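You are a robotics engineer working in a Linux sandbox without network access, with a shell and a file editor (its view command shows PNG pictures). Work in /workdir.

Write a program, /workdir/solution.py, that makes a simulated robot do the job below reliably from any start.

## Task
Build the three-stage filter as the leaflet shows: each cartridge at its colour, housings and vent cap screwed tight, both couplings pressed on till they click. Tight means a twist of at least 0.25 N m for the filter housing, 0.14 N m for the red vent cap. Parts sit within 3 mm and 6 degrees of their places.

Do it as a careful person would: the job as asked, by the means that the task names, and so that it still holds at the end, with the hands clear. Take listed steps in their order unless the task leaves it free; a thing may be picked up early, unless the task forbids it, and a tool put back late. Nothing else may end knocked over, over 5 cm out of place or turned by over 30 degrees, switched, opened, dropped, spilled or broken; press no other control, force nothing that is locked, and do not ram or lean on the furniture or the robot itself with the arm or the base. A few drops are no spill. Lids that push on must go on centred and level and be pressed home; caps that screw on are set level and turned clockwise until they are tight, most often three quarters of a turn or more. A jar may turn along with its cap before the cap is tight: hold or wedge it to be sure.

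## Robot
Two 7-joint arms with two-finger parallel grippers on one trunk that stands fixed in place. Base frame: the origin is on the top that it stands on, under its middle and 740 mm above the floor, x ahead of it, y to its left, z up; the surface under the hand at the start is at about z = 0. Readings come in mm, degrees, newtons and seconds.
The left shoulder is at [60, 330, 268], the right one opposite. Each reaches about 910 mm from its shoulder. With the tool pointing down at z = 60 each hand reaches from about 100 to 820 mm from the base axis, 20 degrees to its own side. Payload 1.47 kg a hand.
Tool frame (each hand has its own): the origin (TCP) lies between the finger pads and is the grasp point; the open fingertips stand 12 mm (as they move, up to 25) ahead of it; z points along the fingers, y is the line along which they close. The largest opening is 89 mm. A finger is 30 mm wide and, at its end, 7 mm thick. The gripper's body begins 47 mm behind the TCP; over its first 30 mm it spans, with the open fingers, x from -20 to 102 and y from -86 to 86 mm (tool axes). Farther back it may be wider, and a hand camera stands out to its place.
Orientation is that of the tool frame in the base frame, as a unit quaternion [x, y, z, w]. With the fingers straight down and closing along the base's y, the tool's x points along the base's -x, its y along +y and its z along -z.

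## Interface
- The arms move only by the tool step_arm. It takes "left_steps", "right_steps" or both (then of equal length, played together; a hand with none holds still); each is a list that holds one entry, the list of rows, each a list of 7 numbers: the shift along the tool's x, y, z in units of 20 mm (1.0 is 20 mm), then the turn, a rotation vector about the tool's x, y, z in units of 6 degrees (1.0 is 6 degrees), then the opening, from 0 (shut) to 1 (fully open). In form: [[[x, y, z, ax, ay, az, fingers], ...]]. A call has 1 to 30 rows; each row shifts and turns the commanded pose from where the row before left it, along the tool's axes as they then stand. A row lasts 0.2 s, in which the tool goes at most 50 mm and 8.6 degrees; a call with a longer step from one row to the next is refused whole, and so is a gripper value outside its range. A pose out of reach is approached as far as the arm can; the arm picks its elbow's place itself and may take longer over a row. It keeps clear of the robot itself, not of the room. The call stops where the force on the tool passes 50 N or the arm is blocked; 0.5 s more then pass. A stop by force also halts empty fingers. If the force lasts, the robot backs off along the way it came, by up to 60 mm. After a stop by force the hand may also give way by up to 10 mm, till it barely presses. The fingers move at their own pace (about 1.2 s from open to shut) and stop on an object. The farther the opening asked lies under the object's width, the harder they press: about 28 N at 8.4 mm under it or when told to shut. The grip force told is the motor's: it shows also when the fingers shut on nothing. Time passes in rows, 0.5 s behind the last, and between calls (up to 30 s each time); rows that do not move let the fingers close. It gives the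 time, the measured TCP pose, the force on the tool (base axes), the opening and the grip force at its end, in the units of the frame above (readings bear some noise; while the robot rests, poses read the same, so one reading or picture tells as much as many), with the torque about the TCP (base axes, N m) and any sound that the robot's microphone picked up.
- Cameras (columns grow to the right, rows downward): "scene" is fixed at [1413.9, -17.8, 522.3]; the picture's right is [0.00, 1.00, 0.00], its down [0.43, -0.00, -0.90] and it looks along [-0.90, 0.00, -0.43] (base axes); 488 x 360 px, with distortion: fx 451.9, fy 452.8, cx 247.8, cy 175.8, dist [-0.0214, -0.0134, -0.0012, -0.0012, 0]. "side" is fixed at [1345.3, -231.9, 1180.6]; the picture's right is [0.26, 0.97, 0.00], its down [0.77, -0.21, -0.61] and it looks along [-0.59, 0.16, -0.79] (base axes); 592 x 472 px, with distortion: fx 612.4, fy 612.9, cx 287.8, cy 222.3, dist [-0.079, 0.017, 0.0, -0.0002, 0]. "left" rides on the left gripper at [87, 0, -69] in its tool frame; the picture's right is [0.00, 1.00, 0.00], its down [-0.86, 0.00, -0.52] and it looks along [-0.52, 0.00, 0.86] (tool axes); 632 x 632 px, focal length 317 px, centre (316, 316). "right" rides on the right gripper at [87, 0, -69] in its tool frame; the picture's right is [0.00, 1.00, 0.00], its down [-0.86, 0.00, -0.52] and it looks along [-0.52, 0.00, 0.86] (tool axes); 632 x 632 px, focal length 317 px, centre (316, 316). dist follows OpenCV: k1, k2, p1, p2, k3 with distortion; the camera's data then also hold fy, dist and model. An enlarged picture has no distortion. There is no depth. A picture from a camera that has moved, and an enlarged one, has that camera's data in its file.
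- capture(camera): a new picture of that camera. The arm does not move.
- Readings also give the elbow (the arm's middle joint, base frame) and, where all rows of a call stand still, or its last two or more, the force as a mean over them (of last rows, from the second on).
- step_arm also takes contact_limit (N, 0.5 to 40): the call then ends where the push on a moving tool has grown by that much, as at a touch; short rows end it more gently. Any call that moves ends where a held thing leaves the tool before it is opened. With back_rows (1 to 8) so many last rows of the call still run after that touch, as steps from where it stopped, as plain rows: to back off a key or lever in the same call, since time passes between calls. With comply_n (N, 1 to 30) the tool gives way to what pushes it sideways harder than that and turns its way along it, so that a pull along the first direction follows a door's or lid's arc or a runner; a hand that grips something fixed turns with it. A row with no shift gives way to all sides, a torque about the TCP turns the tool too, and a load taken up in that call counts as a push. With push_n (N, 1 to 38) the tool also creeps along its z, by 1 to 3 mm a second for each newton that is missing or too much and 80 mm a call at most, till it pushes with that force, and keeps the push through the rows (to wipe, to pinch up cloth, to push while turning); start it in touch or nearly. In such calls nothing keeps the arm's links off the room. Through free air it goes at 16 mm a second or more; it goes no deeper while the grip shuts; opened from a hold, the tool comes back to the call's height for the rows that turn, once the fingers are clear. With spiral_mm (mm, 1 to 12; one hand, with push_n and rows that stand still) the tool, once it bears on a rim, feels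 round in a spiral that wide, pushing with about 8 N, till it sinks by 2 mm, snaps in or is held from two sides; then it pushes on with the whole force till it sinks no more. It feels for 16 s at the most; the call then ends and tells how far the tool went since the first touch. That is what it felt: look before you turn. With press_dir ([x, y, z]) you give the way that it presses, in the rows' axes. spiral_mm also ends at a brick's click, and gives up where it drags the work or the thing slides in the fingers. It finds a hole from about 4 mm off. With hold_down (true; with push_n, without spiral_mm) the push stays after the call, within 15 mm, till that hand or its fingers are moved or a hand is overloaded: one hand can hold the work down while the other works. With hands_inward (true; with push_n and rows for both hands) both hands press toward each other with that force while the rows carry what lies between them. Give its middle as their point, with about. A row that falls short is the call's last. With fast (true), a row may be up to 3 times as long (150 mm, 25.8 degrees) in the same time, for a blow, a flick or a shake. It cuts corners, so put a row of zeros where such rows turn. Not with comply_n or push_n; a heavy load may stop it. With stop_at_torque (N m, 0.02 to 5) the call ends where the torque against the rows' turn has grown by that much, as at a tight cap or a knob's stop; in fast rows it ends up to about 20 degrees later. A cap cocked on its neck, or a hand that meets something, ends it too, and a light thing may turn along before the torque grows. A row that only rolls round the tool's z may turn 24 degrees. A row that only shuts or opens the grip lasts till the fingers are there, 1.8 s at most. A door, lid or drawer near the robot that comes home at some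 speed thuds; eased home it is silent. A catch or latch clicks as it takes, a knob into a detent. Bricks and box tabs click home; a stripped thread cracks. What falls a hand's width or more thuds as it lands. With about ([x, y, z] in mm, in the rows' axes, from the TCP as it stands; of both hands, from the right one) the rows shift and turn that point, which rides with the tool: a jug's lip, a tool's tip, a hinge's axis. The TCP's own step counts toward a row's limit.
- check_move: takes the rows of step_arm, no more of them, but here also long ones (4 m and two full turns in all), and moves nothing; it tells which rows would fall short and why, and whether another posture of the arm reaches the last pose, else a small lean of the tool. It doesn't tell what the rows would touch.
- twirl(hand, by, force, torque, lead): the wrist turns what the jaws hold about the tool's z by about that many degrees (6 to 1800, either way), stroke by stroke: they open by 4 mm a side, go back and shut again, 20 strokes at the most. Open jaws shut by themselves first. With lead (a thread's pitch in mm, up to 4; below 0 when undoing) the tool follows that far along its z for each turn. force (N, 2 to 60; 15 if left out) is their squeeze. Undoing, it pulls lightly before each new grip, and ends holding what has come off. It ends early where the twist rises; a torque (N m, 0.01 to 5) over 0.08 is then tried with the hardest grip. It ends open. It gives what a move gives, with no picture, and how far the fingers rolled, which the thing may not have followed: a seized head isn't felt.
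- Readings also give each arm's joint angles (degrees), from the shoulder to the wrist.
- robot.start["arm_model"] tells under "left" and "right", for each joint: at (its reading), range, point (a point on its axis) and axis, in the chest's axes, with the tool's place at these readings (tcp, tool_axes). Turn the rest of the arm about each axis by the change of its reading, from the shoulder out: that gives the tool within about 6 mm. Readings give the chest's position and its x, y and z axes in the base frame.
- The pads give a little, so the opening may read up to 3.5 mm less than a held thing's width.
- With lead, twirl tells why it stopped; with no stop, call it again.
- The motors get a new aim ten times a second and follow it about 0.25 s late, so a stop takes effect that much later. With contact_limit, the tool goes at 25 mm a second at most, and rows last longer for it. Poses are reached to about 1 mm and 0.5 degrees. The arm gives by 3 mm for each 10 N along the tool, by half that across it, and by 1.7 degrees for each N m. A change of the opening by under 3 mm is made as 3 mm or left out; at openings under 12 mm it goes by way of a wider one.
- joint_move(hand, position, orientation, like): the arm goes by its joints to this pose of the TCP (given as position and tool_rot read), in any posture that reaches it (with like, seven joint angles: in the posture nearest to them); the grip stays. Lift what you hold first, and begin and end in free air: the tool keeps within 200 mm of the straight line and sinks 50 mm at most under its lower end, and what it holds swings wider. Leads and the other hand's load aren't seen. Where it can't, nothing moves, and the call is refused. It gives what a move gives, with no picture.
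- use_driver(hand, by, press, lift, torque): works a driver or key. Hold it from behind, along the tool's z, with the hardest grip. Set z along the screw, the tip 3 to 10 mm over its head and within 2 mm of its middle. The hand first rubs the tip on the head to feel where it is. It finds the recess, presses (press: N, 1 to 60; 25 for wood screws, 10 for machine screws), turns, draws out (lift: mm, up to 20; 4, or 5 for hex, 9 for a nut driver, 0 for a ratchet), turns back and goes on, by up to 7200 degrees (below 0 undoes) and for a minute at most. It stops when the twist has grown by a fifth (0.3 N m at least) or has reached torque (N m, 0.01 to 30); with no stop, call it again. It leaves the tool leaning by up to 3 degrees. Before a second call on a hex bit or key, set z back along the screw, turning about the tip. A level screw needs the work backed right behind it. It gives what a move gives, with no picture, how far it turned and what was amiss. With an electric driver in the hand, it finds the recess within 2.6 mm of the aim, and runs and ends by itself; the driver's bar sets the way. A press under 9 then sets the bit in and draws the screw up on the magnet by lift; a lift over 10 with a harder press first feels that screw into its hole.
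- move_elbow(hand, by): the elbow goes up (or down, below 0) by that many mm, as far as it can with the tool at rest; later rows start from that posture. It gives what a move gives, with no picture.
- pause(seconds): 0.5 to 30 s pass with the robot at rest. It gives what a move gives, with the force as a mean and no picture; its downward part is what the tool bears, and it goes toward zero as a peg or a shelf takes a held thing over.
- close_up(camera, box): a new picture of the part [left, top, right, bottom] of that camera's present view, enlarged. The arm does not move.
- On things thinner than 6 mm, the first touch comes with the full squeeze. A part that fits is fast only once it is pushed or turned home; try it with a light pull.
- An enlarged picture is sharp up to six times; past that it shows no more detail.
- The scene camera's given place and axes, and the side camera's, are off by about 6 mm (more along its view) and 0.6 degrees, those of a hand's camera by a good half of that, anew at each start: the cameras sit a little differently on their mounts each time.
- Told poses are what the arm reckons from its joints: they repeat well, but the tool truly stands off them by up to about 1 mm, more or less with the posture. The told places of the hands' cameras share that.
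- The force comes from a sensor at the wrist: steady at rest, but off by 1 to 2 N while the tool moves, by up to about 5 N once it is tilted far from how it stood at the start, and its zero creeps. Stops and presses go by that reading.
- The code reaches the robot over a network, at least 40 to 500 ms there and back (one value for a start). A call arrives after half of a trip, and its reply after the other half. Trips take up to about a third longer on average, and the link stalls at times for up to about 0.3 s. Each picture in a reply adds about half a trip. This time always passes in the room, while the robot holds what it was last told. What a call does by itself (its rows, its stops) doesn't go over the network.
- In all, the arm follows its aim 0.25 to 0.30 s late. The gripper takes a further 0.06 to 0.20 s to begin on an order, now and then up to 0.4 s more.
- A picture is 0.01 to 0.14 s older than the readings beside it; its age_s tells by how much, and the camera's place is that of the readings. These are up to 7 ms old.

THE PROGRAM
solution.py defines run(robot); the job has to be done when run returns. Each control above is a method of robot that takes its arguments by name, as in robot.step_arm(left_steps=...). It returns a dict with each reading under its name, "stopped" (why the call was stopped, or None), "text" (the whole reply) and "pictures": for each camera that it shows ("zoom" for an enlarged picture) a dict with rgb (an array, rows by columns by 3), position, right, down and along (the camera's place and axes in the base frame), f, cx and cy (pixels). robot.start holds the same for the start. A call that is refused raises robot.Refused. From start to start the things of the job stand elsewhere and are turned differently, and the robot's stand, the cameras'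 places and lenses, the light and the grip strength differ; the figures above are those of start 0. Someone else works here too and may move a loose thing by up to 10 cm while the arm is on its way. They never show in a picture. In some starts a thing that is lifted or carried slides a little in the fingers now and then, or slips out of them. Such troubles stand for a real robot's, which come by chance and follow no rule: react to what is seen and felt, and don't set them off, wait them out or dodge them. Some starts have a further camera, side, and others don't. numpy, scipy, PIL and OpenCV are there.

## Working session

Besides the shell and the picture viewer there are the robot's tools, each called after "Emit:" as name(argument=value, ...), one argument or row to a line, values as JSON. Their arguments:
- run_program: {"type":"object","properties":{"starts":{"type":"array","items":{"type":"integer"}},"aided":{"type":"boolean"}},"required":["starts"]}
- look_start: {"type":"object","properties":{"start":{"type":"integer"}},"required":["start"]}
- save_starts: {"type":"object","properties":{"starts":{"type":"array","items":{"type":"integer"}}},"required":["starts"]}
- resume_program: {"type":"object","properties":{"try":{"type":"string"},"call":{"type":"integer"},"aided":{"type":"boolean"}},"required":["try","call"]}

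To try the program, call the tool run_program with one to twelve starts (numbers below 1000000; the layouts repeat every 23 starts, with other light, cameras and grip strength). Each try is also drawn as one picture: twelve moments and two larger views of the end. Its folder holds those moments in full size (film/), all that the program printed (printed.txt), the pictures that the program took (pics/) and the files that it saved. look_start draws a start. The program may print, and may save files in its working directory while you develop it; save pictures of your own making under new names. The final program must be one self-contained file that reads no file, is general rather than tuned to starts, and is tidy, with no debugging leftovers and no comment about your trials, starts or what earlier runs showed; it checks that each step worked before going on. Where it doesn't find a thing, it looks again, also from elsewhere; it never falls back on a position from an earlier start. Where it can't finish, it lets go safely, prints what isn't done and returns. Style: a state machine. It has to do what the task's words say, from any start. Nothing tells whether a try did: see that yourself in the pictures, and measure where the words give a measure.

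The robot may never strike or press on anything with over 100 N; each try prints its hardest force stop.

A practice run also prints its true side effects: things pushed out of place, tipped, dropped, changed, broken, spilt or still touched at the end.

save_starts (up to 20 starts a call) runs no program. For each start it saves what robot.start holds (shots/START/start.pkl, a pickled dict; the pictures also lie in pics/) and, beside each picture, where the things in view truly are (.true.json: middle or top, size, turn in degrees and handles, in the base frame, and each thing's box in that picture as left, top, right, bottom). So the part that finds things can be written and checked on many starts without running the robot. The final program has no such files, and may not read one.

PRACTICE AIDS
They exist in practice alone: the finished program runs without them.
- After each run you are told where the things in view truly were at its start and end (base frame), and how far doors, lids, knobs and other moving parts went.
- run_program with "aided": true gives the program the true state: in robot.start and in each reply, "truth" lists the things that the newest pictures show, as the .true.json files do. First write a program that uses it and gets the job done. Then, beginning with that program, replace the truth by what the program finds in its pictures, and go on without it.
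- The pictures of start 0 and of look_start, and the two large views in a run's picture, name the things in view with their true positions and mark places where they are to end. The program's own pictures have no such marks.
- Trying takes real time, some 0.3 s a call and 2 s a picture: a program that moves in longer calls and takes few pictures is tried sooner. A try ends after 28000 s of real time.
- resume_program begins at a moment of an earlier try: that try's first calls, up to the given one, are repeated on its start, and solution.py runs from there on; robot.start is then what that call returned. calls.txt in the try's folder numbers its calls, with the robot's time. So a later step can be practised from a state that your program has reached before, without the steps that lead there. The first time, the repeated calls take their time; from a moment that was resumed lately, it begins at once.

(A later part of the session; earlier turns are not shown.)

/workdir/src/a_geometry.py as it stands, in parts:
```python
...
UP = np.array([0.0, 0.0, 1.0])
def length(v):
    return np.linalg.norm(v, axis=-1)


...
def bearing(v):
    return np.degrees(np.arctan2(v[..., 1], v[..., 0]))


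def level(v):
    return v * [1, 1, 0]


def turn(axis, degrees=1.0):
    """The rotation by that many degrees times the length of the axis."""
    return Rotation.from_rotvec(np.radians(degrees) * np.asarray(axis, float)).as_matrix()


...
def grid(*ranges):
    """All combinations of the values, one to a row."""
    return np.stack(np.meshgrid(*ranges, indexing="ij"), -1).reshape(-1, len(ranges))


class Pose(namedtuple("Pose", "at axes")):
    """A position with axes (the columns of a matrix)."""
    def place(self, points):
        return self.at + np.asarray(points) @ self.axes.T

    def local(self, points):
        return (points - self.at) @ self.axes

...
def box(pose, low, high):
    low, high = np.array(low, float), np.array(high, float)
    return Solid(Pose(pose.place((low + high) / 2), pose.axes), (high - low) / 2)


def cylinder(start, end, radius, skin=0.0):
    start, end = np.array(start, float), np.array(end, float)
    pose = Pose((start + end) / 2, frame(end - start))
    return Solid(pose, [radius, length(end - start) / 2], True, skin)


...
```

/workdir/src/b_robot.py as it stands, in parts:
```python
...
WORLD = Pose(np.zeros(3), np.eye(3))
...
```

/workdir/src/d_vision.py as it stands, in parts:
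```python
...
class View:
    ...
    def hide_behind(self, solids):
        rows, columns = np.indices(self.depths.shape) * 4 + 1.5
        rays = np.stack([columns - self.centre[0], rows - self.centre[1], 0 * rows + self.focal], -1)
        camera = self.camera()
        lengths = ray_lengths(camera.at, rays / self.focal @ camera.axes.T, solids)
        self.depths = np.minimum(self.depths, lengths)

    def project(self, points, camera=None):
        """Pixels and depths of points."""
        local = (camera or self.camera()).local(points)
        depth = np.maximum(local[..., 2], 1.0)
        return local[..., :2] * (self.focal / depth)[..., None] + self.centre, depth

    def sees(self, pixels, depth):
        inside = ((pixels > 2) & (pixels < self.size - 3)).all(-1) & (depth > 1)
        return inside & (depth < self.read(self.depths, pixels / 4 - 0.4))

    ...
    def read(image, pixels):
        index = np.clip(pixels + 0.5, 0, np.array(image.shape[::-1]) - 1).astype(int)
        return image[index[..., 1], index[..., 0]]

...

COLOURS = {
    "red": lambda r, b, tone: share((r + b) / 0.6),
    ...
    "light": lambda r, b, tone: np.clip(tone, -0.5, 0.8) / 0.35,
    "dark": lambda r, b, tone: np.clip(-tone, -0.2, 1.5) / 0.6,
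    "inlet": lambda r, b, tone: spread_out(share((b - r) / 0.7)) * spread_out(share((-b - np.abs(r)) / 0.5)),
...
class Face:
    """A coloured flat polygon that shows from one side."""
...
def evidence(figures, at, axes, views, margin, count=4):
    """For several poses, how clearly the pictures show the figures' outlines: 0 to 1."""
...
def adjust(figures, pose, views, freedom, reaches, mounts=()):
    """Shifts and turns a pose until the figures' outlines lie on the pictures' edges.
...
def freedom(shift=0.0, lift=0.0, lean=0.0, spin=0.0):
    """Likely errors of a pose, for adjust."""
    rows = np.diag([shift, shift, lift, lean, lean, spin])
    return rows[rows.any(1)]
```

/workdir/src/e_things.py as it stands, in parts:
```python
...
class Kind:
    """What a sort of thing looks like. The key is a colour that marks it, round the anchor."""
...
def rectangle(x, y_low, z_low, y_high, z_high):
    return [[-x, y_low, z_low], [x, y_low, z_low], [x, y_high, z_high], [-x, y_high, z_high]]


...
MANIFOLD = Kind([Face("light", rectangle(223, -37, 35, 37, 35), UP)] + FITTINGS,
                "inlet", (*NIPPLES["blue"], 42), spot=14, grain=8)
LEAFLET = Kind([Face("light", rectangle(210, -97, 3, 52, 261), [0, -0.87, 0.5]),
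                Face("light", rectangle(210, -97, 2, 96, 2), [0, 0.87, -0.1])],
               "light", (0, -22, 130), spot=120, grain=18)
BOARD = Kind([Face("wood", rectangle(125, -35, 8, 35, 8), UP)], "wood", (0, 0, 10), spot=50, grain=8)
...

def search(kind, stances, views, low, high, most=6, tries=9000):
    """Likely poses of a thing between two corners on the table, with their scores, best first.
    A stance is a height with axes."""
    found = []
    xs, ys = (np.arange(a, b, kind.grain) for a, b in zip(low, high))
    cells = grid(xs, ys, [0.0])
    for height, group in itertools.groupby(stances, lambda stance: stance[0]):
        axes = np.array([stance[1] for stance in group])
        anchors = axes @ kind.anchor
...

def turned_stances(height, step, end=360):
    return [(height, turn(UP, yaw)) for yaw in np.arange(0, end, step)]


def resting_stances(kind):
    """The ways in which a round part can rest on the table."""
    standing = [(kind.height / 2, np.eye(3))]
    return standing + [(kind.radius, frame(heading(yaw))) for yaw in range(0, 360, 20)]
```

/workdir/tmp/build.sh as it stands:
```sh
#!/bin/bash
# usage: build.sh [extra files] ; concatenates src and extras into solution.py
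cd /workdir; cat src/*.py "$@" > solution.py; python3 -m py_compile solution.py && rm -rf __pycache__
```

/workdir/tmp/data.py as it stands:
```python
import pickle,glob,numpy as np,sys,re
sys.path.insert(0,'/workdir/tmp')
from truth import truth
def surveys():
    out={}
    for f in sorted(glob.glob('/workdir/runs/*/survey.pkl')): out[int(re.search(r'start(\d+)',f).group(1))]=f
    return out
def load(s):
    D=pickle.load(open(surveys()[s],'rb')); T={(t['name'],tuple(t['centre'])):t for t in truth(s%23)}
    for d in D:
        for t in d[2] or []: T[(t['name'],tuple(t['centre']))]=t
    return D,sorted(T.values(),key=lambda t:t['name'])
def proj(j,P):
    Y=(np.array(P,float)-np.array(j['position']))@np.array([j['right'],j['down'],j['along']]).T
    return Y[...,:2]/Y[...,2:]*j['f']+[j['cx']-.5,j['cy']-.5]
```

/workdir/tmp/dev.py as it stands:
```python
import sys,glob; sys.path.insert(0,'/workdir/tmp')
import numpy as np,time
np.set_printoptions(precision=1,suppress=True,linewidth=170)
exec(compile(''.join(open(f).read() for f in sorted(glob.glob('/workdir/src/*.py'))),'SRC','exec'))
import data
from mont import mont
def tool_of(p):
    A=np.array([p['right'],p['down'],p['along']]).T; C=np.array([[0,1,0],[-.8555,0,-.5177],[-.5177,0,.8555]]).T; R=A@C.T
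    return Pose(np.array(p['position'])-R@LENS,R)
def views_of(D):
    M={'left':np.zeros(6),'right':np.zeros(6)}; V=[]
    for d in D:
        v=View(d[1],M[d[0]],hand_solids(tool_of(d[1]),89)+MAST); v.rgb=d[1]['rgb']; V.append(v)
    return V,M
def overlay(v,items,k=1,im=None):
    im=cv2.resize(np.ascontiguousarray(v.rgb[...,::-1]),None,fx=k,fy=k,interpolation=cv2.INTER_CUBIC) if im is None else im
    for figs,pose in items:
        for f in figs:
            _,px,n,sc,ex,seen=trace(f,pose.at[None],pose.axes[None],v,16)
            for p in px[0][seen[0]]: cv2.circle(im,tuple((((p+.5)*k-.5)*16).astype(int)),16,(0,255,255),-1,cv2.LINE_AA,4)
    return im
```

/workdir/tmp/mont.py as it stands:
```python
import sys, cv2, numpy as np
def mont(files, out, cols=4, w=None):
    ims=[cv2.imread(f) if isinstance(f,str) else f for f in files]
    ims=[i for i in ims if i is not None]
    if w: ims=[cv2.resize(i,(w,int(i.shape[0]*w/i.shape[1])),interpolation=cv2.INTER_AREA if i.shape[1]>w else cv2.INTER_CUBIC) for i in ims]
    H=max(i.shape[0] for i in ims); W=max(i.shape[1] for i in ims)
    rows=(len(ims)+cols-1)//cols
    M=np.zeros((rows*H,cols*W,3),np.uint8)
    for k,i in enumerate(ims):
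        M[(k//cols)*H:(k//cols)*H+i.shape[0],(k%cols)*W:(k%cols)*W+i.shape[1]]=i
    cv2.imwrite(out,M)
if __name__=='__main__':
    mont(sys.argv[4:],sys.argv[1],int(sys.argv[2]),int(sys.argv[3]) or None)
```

View /workdir/tmp/o.png

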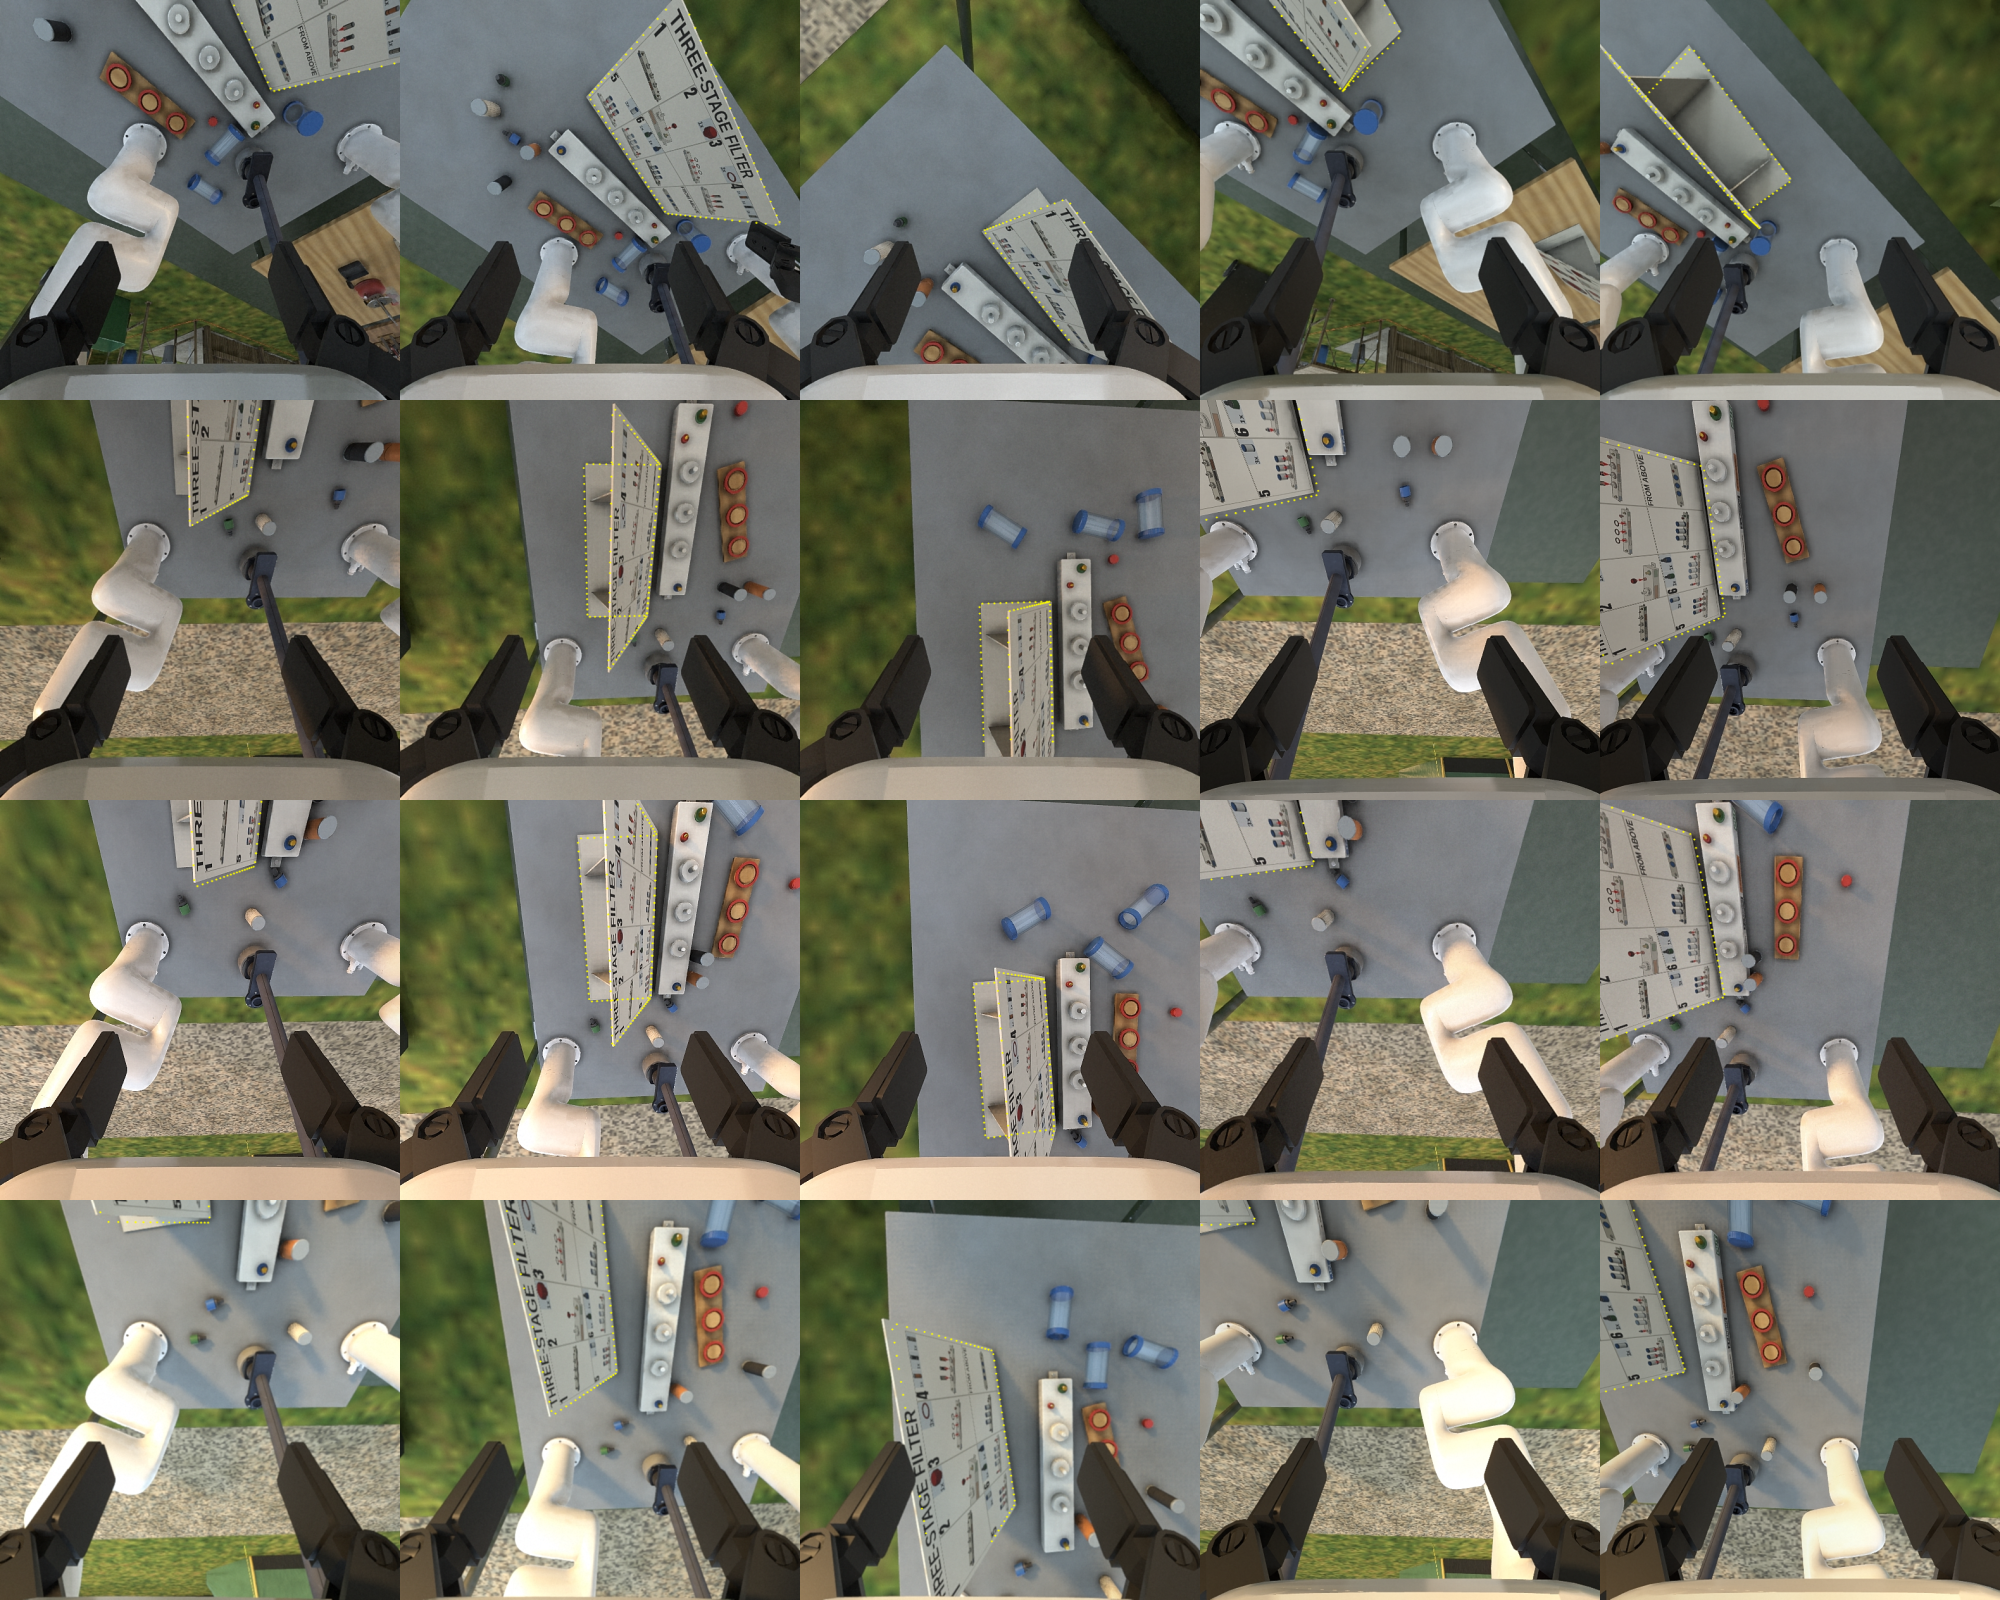

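```bash
cd /workdir; python3 - <<'E'
s=open('src/e_things.py').read()
a=s.index("def search("); b=s.index("def turned_stances")
s=s[:a]+'''def search(kind, stances, views, area, most=6, tries=9000):
    """Likely poses of a thing within a box on the table, with their scores, best first.
    A stance is a height with axes."""
    found = []
    xs, ys = (np.arange(-half, half, kind.grain) for half in area.half[:2])
    cells = level(area.pose.place(grid(xs, ys, [0.0])))
    for height, group in itertools.groupby(stances, lambda stance: stance[0]):
        axes = np.array([stance[1] for stance in group])
        anchors = axes @ kind.anchor
        total, seen = 0.0, 0.3
        for view in views:
            pixels, depth = view.project(cells + UP * (height + anchors[0, 2]))
            shown = view.sees(pixels, depth)
            total, seen = total + view.read(view.map(kind.key), pixels) * shown, seen + shown
        plan = (total / seen).reshape(len(xs), len(ys))
        blob = kind.spot / kind.grain / 3
        peaks = cv2.GaussianBlur(plan, (0, 0), blob) - cv2.GaussianBlur(plan, (0, 0), 3 * blob)
        spots = cells[np.argsort(-peaks.ravel())[:min(1500, tries // len(axes))]]
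        at = (spots[:, None] - level(anchors) + UP * height).reshape(-1, 3)
        all_axes = np.tile(axes, (len(spots), 1, 1))
        scores = evidence(kind.figures, at, all_axes, views, 0.8 * kind.grain, 3)
        for _ in range(most):
            best = scores.argmax()
            found.append((scores[best], Pose(at[best], all_axes[best])))
            alike = np.abs(all_axes - all_axes[best]).max((1, 2)) < 0.7
            scores[alike & (length(at - at[best]) < kind.spot)] = -1
    found.sort(key=lambda entry: -entry[0])
    results = []
    for _, pose in found[:2 * most]:
        g = kind.grain
        pose = adjust(kind.figures, pose, views, freedom(shift=2 * g, spin=15), [1.5 * g, 0.7 * g])
        score = evidence(kind.figures, pose.at[None], pose.axes[None], views, 0.5 * g, 8)[0]
        results.append((score, pose))
    return sorted(results, key=lambda entry: -entry[0])


'''+s[b:]
s=s.replace('''def turned_stances(height, step, end=360):
    return [(height, turn(UP, yaw)) for yaw in np.arange(0, end, step)]''','''def turned_stances(yaws):
    return [(0.0, turn(UP, yaw)) for yaw in yaws]''')
s=s.replace('"light", (0, -22, 130), spot=120, grain=18)','"light", spot=40, grain=12)')
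open('src/e_things.py','w').write(s)
E
cat > tmp/t1.py <<'E'
from dev import *
import pickle
MP=pickle.load(open('MP.pkl','rb'))
for s in data.surveys():
    D,T=data.load(s); t0=time.time(); V,M=views_of(D); t2=time.time()
    m=Pose(*MP[s])
    l=search(LEAFLET,turned_stances(bearing(m.axes[:,0])+np.arange(-30,31,5)),V,box(m,[-250,110,0],[250,400,0]),3,50000); t3=time.time()
    t=[t for t in T if 'leaf' in t['name']][0]
    print(s,m.local(np.array(t['centre'])),round((t['yaw']-bearing(m.axes[:,0])+180)%360-180),'L',l[0][1].at[:2]-t['centre'][:2],round(bearing(l[0][1].axes[:,0])-t['yaw'],1),np.array([x[0]*100 for x in l]),np.array([t3-t2]))
E
cd tmp; python3 t1.py
```

```text
15 [-18.5 198.2 133. ] -9 L [0.4 4.4] 0.5 [72.8 43.2 41.9] [1.1]
2 [  5.6 156.8 133. ] -5 L [ 1.1 -0.8] 0.7 [59.5 38.2 27.7] [1.]
8 [-23.2 226.2 133. ] -10 L [-5.3  2.2] -0.5 [67.9 44.  42.9] [1.]
23 [111.3 259.7 133. ] 12 L [2.5 0.7] 0.5 [52.8 36.4 31.2] [1.]
24 [ 33.2 243.2 133. ] -19 L [ 1.7 -3. ] 0.3 [74.6 56.3 48. ] [1.]
26 [ 41.5 180.5 133. ] 7 L [-2.5  0.1] -0.1 [59.4 41.2 34. ] [1.]
27 [-93.6 158.2 133. ] -1 L [ 1.4 -4.2] 0.0 [49.1 26.1 25.6] [1.]
28 [-103.8  155.8  133. ] 5 L [0.8 1.9] 0.1 [58.3 32.  31.7] [1.1]
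29 [-36.6 157.1 133. ] 3 L [ 2.4 -2.1] 0.3 [52.5 35.3 22.2] [1.1]
30 [-27.8 301.1 133. ] 1 L [8.1 0.1] -0.2 [49.  31.6 30.6] [1.1]
32 [ 84.5 233.  133. ] 6 L [ 1.  -1.9] 0.4 [47.8 38.6 33.5] [1.]
33 [ 60.9 203.3 133. ] 7 L [-4.2  1.6] -0.4 [58.9 38.4 35.3] [1.]
34 [-34.5 282.7 133. ] 5 L [-24.2  -4.1] -0.1 [43.2 42.1 41.1] [1.]
35 [128.9 268.7 133. ] 7 L [-5.1 -2.9] -0.4 [60.2 45.6 38.2] [1.]
36 [-17.7 219.5 133. ] 1 L [ 0.  -4.2] -1.1 [59.8 29.7 29.5] [1.]
```

```bash
cd /workdir; python3 - <<'E'
s=open('src/d_vision.py').read()
s=s.replace('''    "dark": lambda''','''    "paper": lambda r, b, tone: closed_up(np.clip(tone, -0.5, 0.8) / 0.35),
    "dark": lambda''')
s=s.replace('''COLOURS = {''','''def closed_up(values):
    return cv2.morphologyEx(np.float32(values), cv2.MORPH_CLOSE, np.ones((7, 7)))


COLOURS = {''')
open('src/d_vision.py','w').write(s)
s=open('src/e_things.py').read()
s=s.replace('LEAFLET = Kind([Face("light"','LEAFLET = Kind([Face("paper"').replace('Face("light", rectangle(210, -97, 2','Face("paper", rectangle(210, -97, 2').replace('"light", spot=40','"paper", spot=40')
s=s.replace("[1.5 * g, 0.7 * g])","[2 * g, 1.2 * g, 0.7 * g])")
open('src/e_things.py','w').write(s)
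E
cat > tmp/t1.py <<'E'
from dev import *
import pickle
MP=pickle.load(open('MP.pkl','rb')); out={}
for s in data.surveys():
    D,T=data.load(s); t0=time.time(); V,M=views_of(D); t2=time.time()
    m=Pose(*MP[s])
    m=adjust(MANIFOLD.figures,m,V,freedom(shift=10,spin=2),[10,6,4],list(M.values()))
    l=search(LEAFLET,turned_stances(bearing(m.axes[:,0])+np.arange(-30,31,5)),V,box(m,[-250,110,0],[250,400,0]),3,50000); t3=time.time()
    t=[t for t in T if 'leaf' in t['name']][0]
    out[s]=(tuple(m),tuple(l[0][1]),M)
    print(s,m.at[:2],round(bearing(m.axes[:,0]),1),'L',l[0][1].at[:2]-t['centre'][:2],round(bearing(l[0][1].axes[:,0])-t['yaw'],1),np.array([x[0]*100 for x in l]),np.array([t3-t2]))
pickle.dump(out,open('ML.pkl','wb'))
E
cd tmp; python3 t1.py
```

```text
15 [279.2 147.9] -134.8 L [ 4.2 -0.9] 0.5 [75.7 47.2 45.4] [1.3]
2 [502.3   5.2] 179.8 L [ 2.6 -2.3] 0.7 [59.2 38.8 28.4] [1.3]
8 [ 312.9 -178.2] -45.1 L [0.4 3.4] -0.6 [64.  43.3 38.6] [1.4]
23 [503.   42.6] 0.1 L [3.  1.4] 0.5 [58.6 40.1 35.7] [1.3]
24 [450.7  42. ] -0.0 L [ 1.2 -0.5] 0.4 [80.7 50.8 47.8] [1.3]
26 [501.3  -7.8] -0.1 L [2.2 1.5] 0.7 [57.6 36.3 33.5] [1.3]
27 [499.9 -15. ] 0.2 L [ 0.7 -4.7] -0.0 [50.2 25.9 19.1] [1.3]
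28 [498.1 -12.5] 0.1 L [-2.3 -1.3] -0.1 [56.5 28.7 28.4] [1.2]
29 [503.6 -10.7] 0.3 L [ 3.8 -0.9] 0.3 [54.5 32.1 26.5] [1.2]
30 [454.1  41.9] -0.1 L [ 5.2 -0.8] -0.4 [75.  50.5 45.4] [1.2]
32 [457.7  37.9] 0.1 L [ 7.6 -0.8] 0.3 [45.3 32.2 29.8] [1.2]
33 [498.2 -10.7] -0.1 L [-1.5 -2. ] 0.6 [60.5 37.1 30. ] [1.3]
34 [450.5  39.9] -0.1 L [1.1 1. ] 0.1 [64.4 47.2 46.9] [1.3]
35 [448.7  40.5] -0.2 L [-1.3 -1.2] -0.3 [68.9 44.3 40.8] [1.2]
36 [447.7  36.1] 0.0 L [ 1.3 -4. ] -0.9 [68.6 39.5 30.8] [1.2]
```

```bash
cd /workdir/tmp; cat > t4.py <<'E'
from dev import *
import pickle
ML=pickle.load(open('ML.pkl','rb'))
def leaf_solids(l):
    tilt=Pose(l.place([0,-22.5,131]),l.axes@turn([1,0,0],-29.7))
    return [box(tilt,[-211,-3,-152],[211,3,152]),box(l,[-211,-97,0],[211,97,3])]
NAMES={'housing':HOUSING,'white':CARTRIDGES['white'],'black':CARTRIDGES['black'],'orange':CARTRIDGES['orange'],'vent cap':CAP,'blue hose':COUPLINGS['blue'],'green hose':COUPLINGS['green']}
AREA=box(WORLD,[-200,-650,0],[1000,650,0])
for s in data.surveys():
    if len(sys.argv)>1 and str(s) not in sys.argv[1:]: continue
    D,T=data.load(s); t0=time.time(); V,M=views_of(D)
    m,l,MM=ML[s]; m=Pose(*m); l=Pose(*l)
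    for k in M: M[k][:]=MM[k]
    sol=leaf_solids(l)+[box(m,[-226,-40,0],[226,40,56])]
    for v in V: v.hide_behind(sol)
    r=search(BOARD,turned_stances(np.arange(0,180,5)),V,AREA,3)
    rings=np.array([t['centre'] for t in T if 'ring' in t['name']])
    line=f"{s} B {length(r[0][1].at[:2]-rings.mean(0)[:2]):.0f} {r[0][0]*100:.0f}/{max([x[0] for x in r if length(x[1].at-r[0][1].at)>30]+[0])*100:.0f}"
    for v in V: v.hide_behind([box(r[0][1],[-125,-35,0],[125,35,24])])
    for n,k in NAMES.items():
        r=search(k,resting_stances(k),V,AREA,8 if n=='housing' else 4)
        tr=[t for t in T if n in t['name']]
        line+=' | '+n[:3]; used=[]
        for t in tr:
            c=[x for x in r if length(x[1].at-t['centre'])<k.height/2]
            if not c: line+=' MISS'; continue
            sc,p=c[0]; ok=(abs(p.axes[2,2])>.5)==(t['tilt']<45)
            line+=f" {length(p.at-t['centre']):.0f}{'' if ok else '!'}:{sc*100:.0f}"
            for v in V: v.hide_behind([cylinder(p.place([0,0,-k.height/2]),p.place([0,0,k.height/2]),k.radius)])
        f=[x[0] for x in r if all(length(x[1].at-t['centre'])>k.height/2+10 for t in tr)]
        line+=f"/{max(f+[0])*100:.0f}"
    print(line,round(time.time()-t0))
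E
python3 t4.py
```

```text
15 B 5 70/47 | hou 4:59 5:56 6:59/15 | whi 2:47/50 | bla 2:61/28 | ora 3:55/13 | ven 4:75/6 | blu 2:45/35 | gre 4:31/17 9
2 B 5 77/47 | hou 5:63 5:61 5:64/32 | whi 5:25/35 | bla 5:72/35 | ora 5:61/21 | ven 5:75/5 | blu 5:47/28 | gre 7:36/12 9
8 B 6 74/47 | hou 5:66 6:59 6:61/5 | whi 5:43/26 | bla 5:79/44 | ora 6:45/13 | ven 5:73/4 | blu 5:49/22 | gre 4:52/11 9
23 B 4 77/47 | hou 4:51 4:50 4:61/29 | whi 5:44/46 | bla 4:59/33 | ora 3:58/12 | ven 3:67/5 | blu 4:46/20 | gre 4:55/11 10
24 B 1 72/48 | hou 1:59 2:61 2:66/42 | whi 2:34/48 | bla 2:77/44 | ora 2:58/40 | ven 2:70/5 | blu 1:55/9 | gre 2:53/12 10
26 B 2 78/46 | hou 1:61 2:61 2:61/27 | whi 3:35/42 | bla 2:77/46 | ora 3:54/13 | ven 2:73/5 | blu 2:44/12 | gre 3:55/10 10
27 B 4 64/41 | hou 4:34 4:48 4:35/15 | whi 8:20/34 | bla 5:56/29 | ora 5:48/17 | ven 3!:45/21 | blu 1:31/7 | gre 1:26/11 10
28 B 3 72/35 | hou 44:34 3:60 3:57/10 | whi 3:35/41 | bla 3:74/47 | ora 3:51/13 | ven 2:70/6 | blu 3:48/21 | gre 2:58/12 10
29 B 4 76/53 | hou 4:53 4:59 4:63 4:53 4:59/30 | whi 3:52/44 | bla 4:59/40 | ora 3:51/20 | ven 4:71/5 | blu 4:50/22 | gre 5:60/12 9
30 B 5 79/44 | hou 6:57 3:56 3:62/26 | whi 6:32/42 | bla 4:77/49 | ora 5:54/16 | ven 3:64/3 | blu 6:47/21 | gre 5:32/12 10
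32 B 8 74/45 | hou 8:54 8:55 7:60/13 | whi 9:48/41 | bla 7:68/24 | ora 8:57/14 | ven 7:68/6 | blu 9:37/10 | gre 10:45/11 10
33 B 2 80/44 | hou 3:52 2:46 2:66/29 | whi 1:36/47 | bla 1:74/24 | ora 1:62/33 | ven 1:73/4 | blu 1:53/22 | gre 3:55/10 10
34 B 0 65/42 | hou 1:58 1:56 2:57/9 | whi 1:46/21 | bla 1:79/42 | ora 1:47/17 | ven 1:69/6 | blu 2:41/33 | gre 1:33/18 10
35 B 2 70/45 | hou 2:69 2:61 2:61/9 | whi 1:43/40 | bla 3:74/37 | ora 2:56/16 | ven 2:70/5 | blu 1:47/10 | gre 2:37/14 10
36 B 4 78/49 | hou 4:63 3:61 3:66/8 | whi 3:39/38 | bla 3:77/51 | ora 3:55/15 | ven 3:70/6 | blu 3:54/27 | gre 5:56/9 11
```

```bash
cd /workdir/tmp; cat > t5.py <<'E'
from dev import *
import pickle
exec(open('t4.py').read().split("for s in data")[0])
ims=[]
for s in (15,2,23,24,27,30,33,35):
    D,T=data.load(s); V,M=views_of(D)
    m,l,MM=ML[s]; m=Pose(*m); l=Pose(*l)
    for k in M: M[k][:]=MM[k]
    for v in V: v.hide_behind(leaf_solids(l)+[box(m,[-226,-40,0],[226,40,56])])
    t=[t for t in T if 'white' in t['name']][0]; k=CARTRIDGES['white']
    r=search(k,resting_stances(k),V,AREA,4); f=[x for x in r if length(x[1].at-t['centre'])>50][0]
    print(s,f[1].at,f[1].axes[:,2])
    for c,n in((np.array(t['centre']),4),(f[1].at,2)):
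        vs=[v for v in V if v.sees(*v.project(c))]
        for v in (vs*4)[:n]:
            px=v.project(c)[0]; a=cv2.getRectSubPix(np.ascontiguousarray(v.rgb[...,::-1]),(80,80),tuple(map(float,px))); b=cv2.getRectSubPix(np.uint8(v.map('cream')*255),(80,80),tuple(map(float,px)))
            ims.append(cv2.resize(np.hstack([a,cv2.cvtColor(b,8)]),None,fx=1.8,fy=1.8,interpolation=cv2.INTER_CUBIC))
mont(ims,'o.png',6)
E
python3 t5.py
```

```text
15 [410.9 376.1  42. ] [0. 0. 1.]
2 [751.4 133.   42. ] [0. 0. 1.]
23 [249.8 -96.9  42. ] [0. 0. 1.]
24 [ 265.4 -235.    42. ] [0. 0. 1.]
27 [ 290.3 -260.8   42. ] [0. 0. 1.]
30 [ 222.9 -123.8   42. ] [0. 0. 1.]
33 [ 325.7 -235.8   42. ] [0. 0. 1.]
35 [ 168.7 -261.4   42. ] [0. 0. 1.]
```

View /workdir/tmp/o.png

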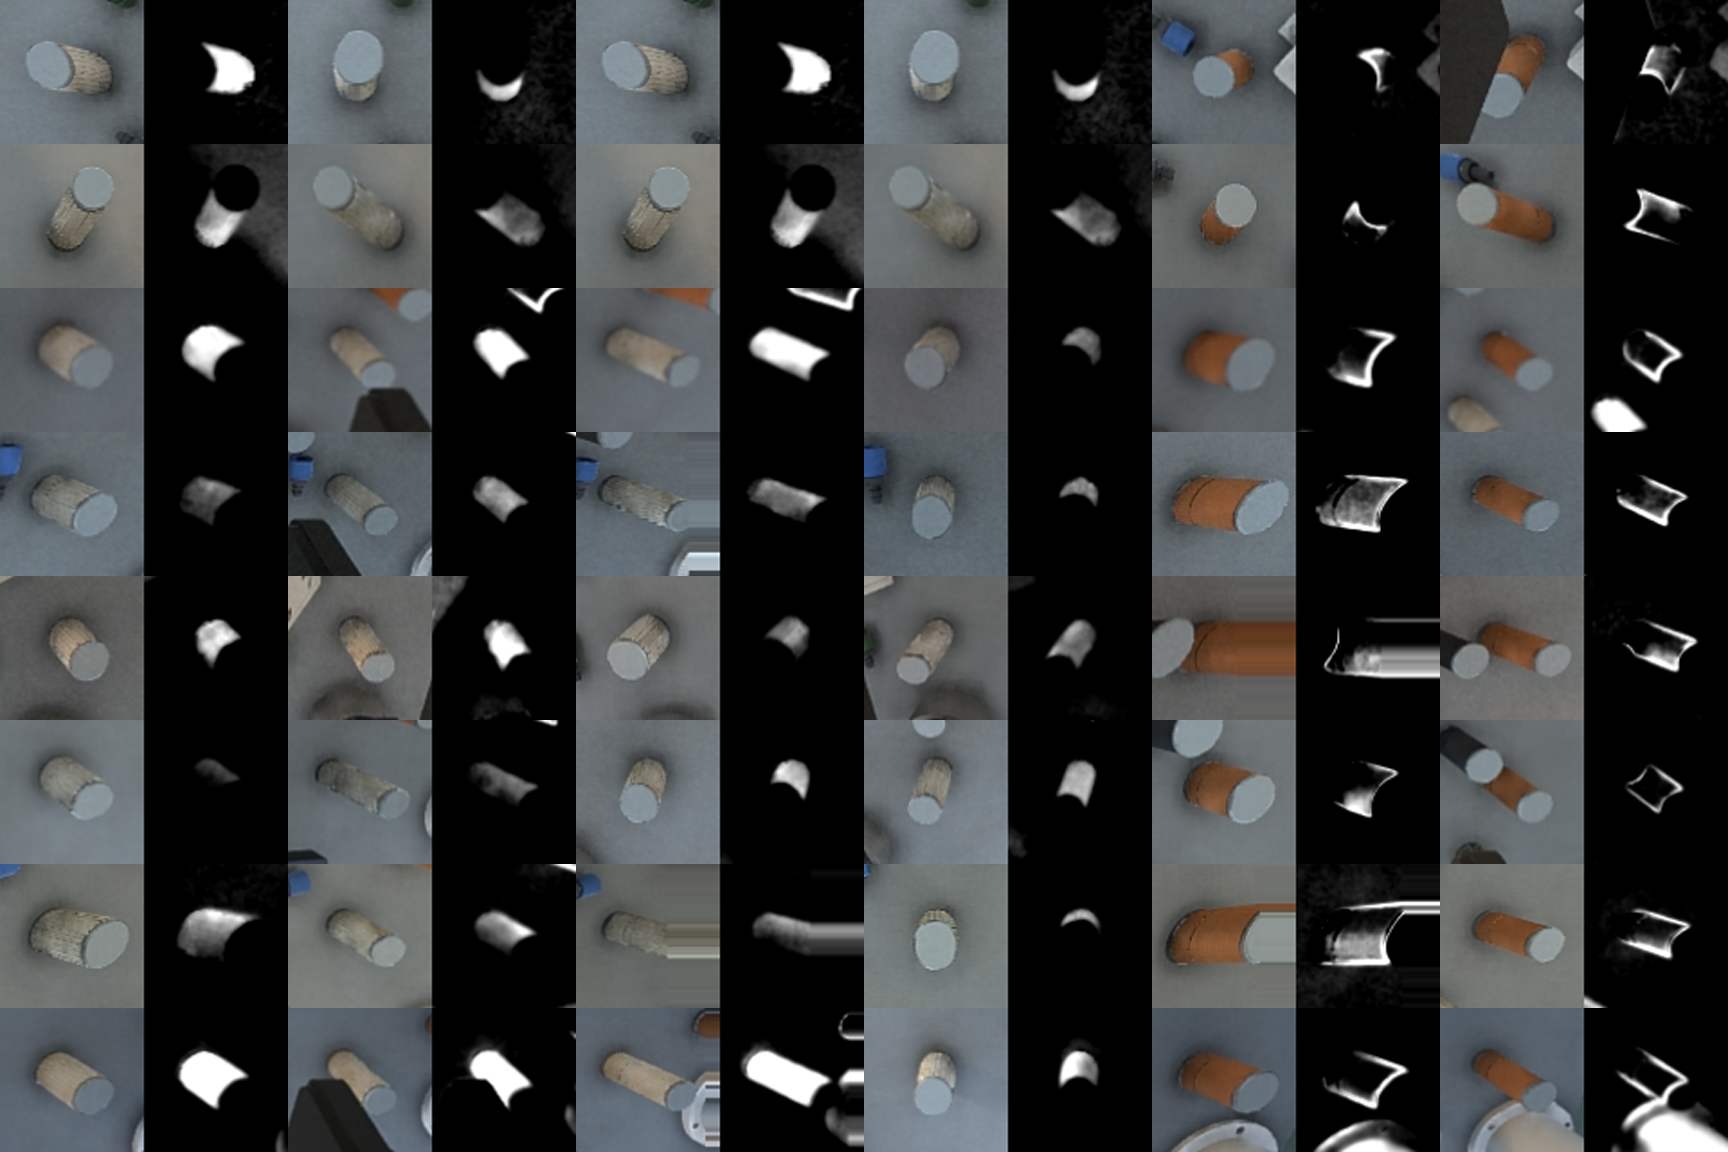

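```bash
cd /workdir; tmp/build.sh tmp/t_survey.py; echo ok
```

```text
ok
```

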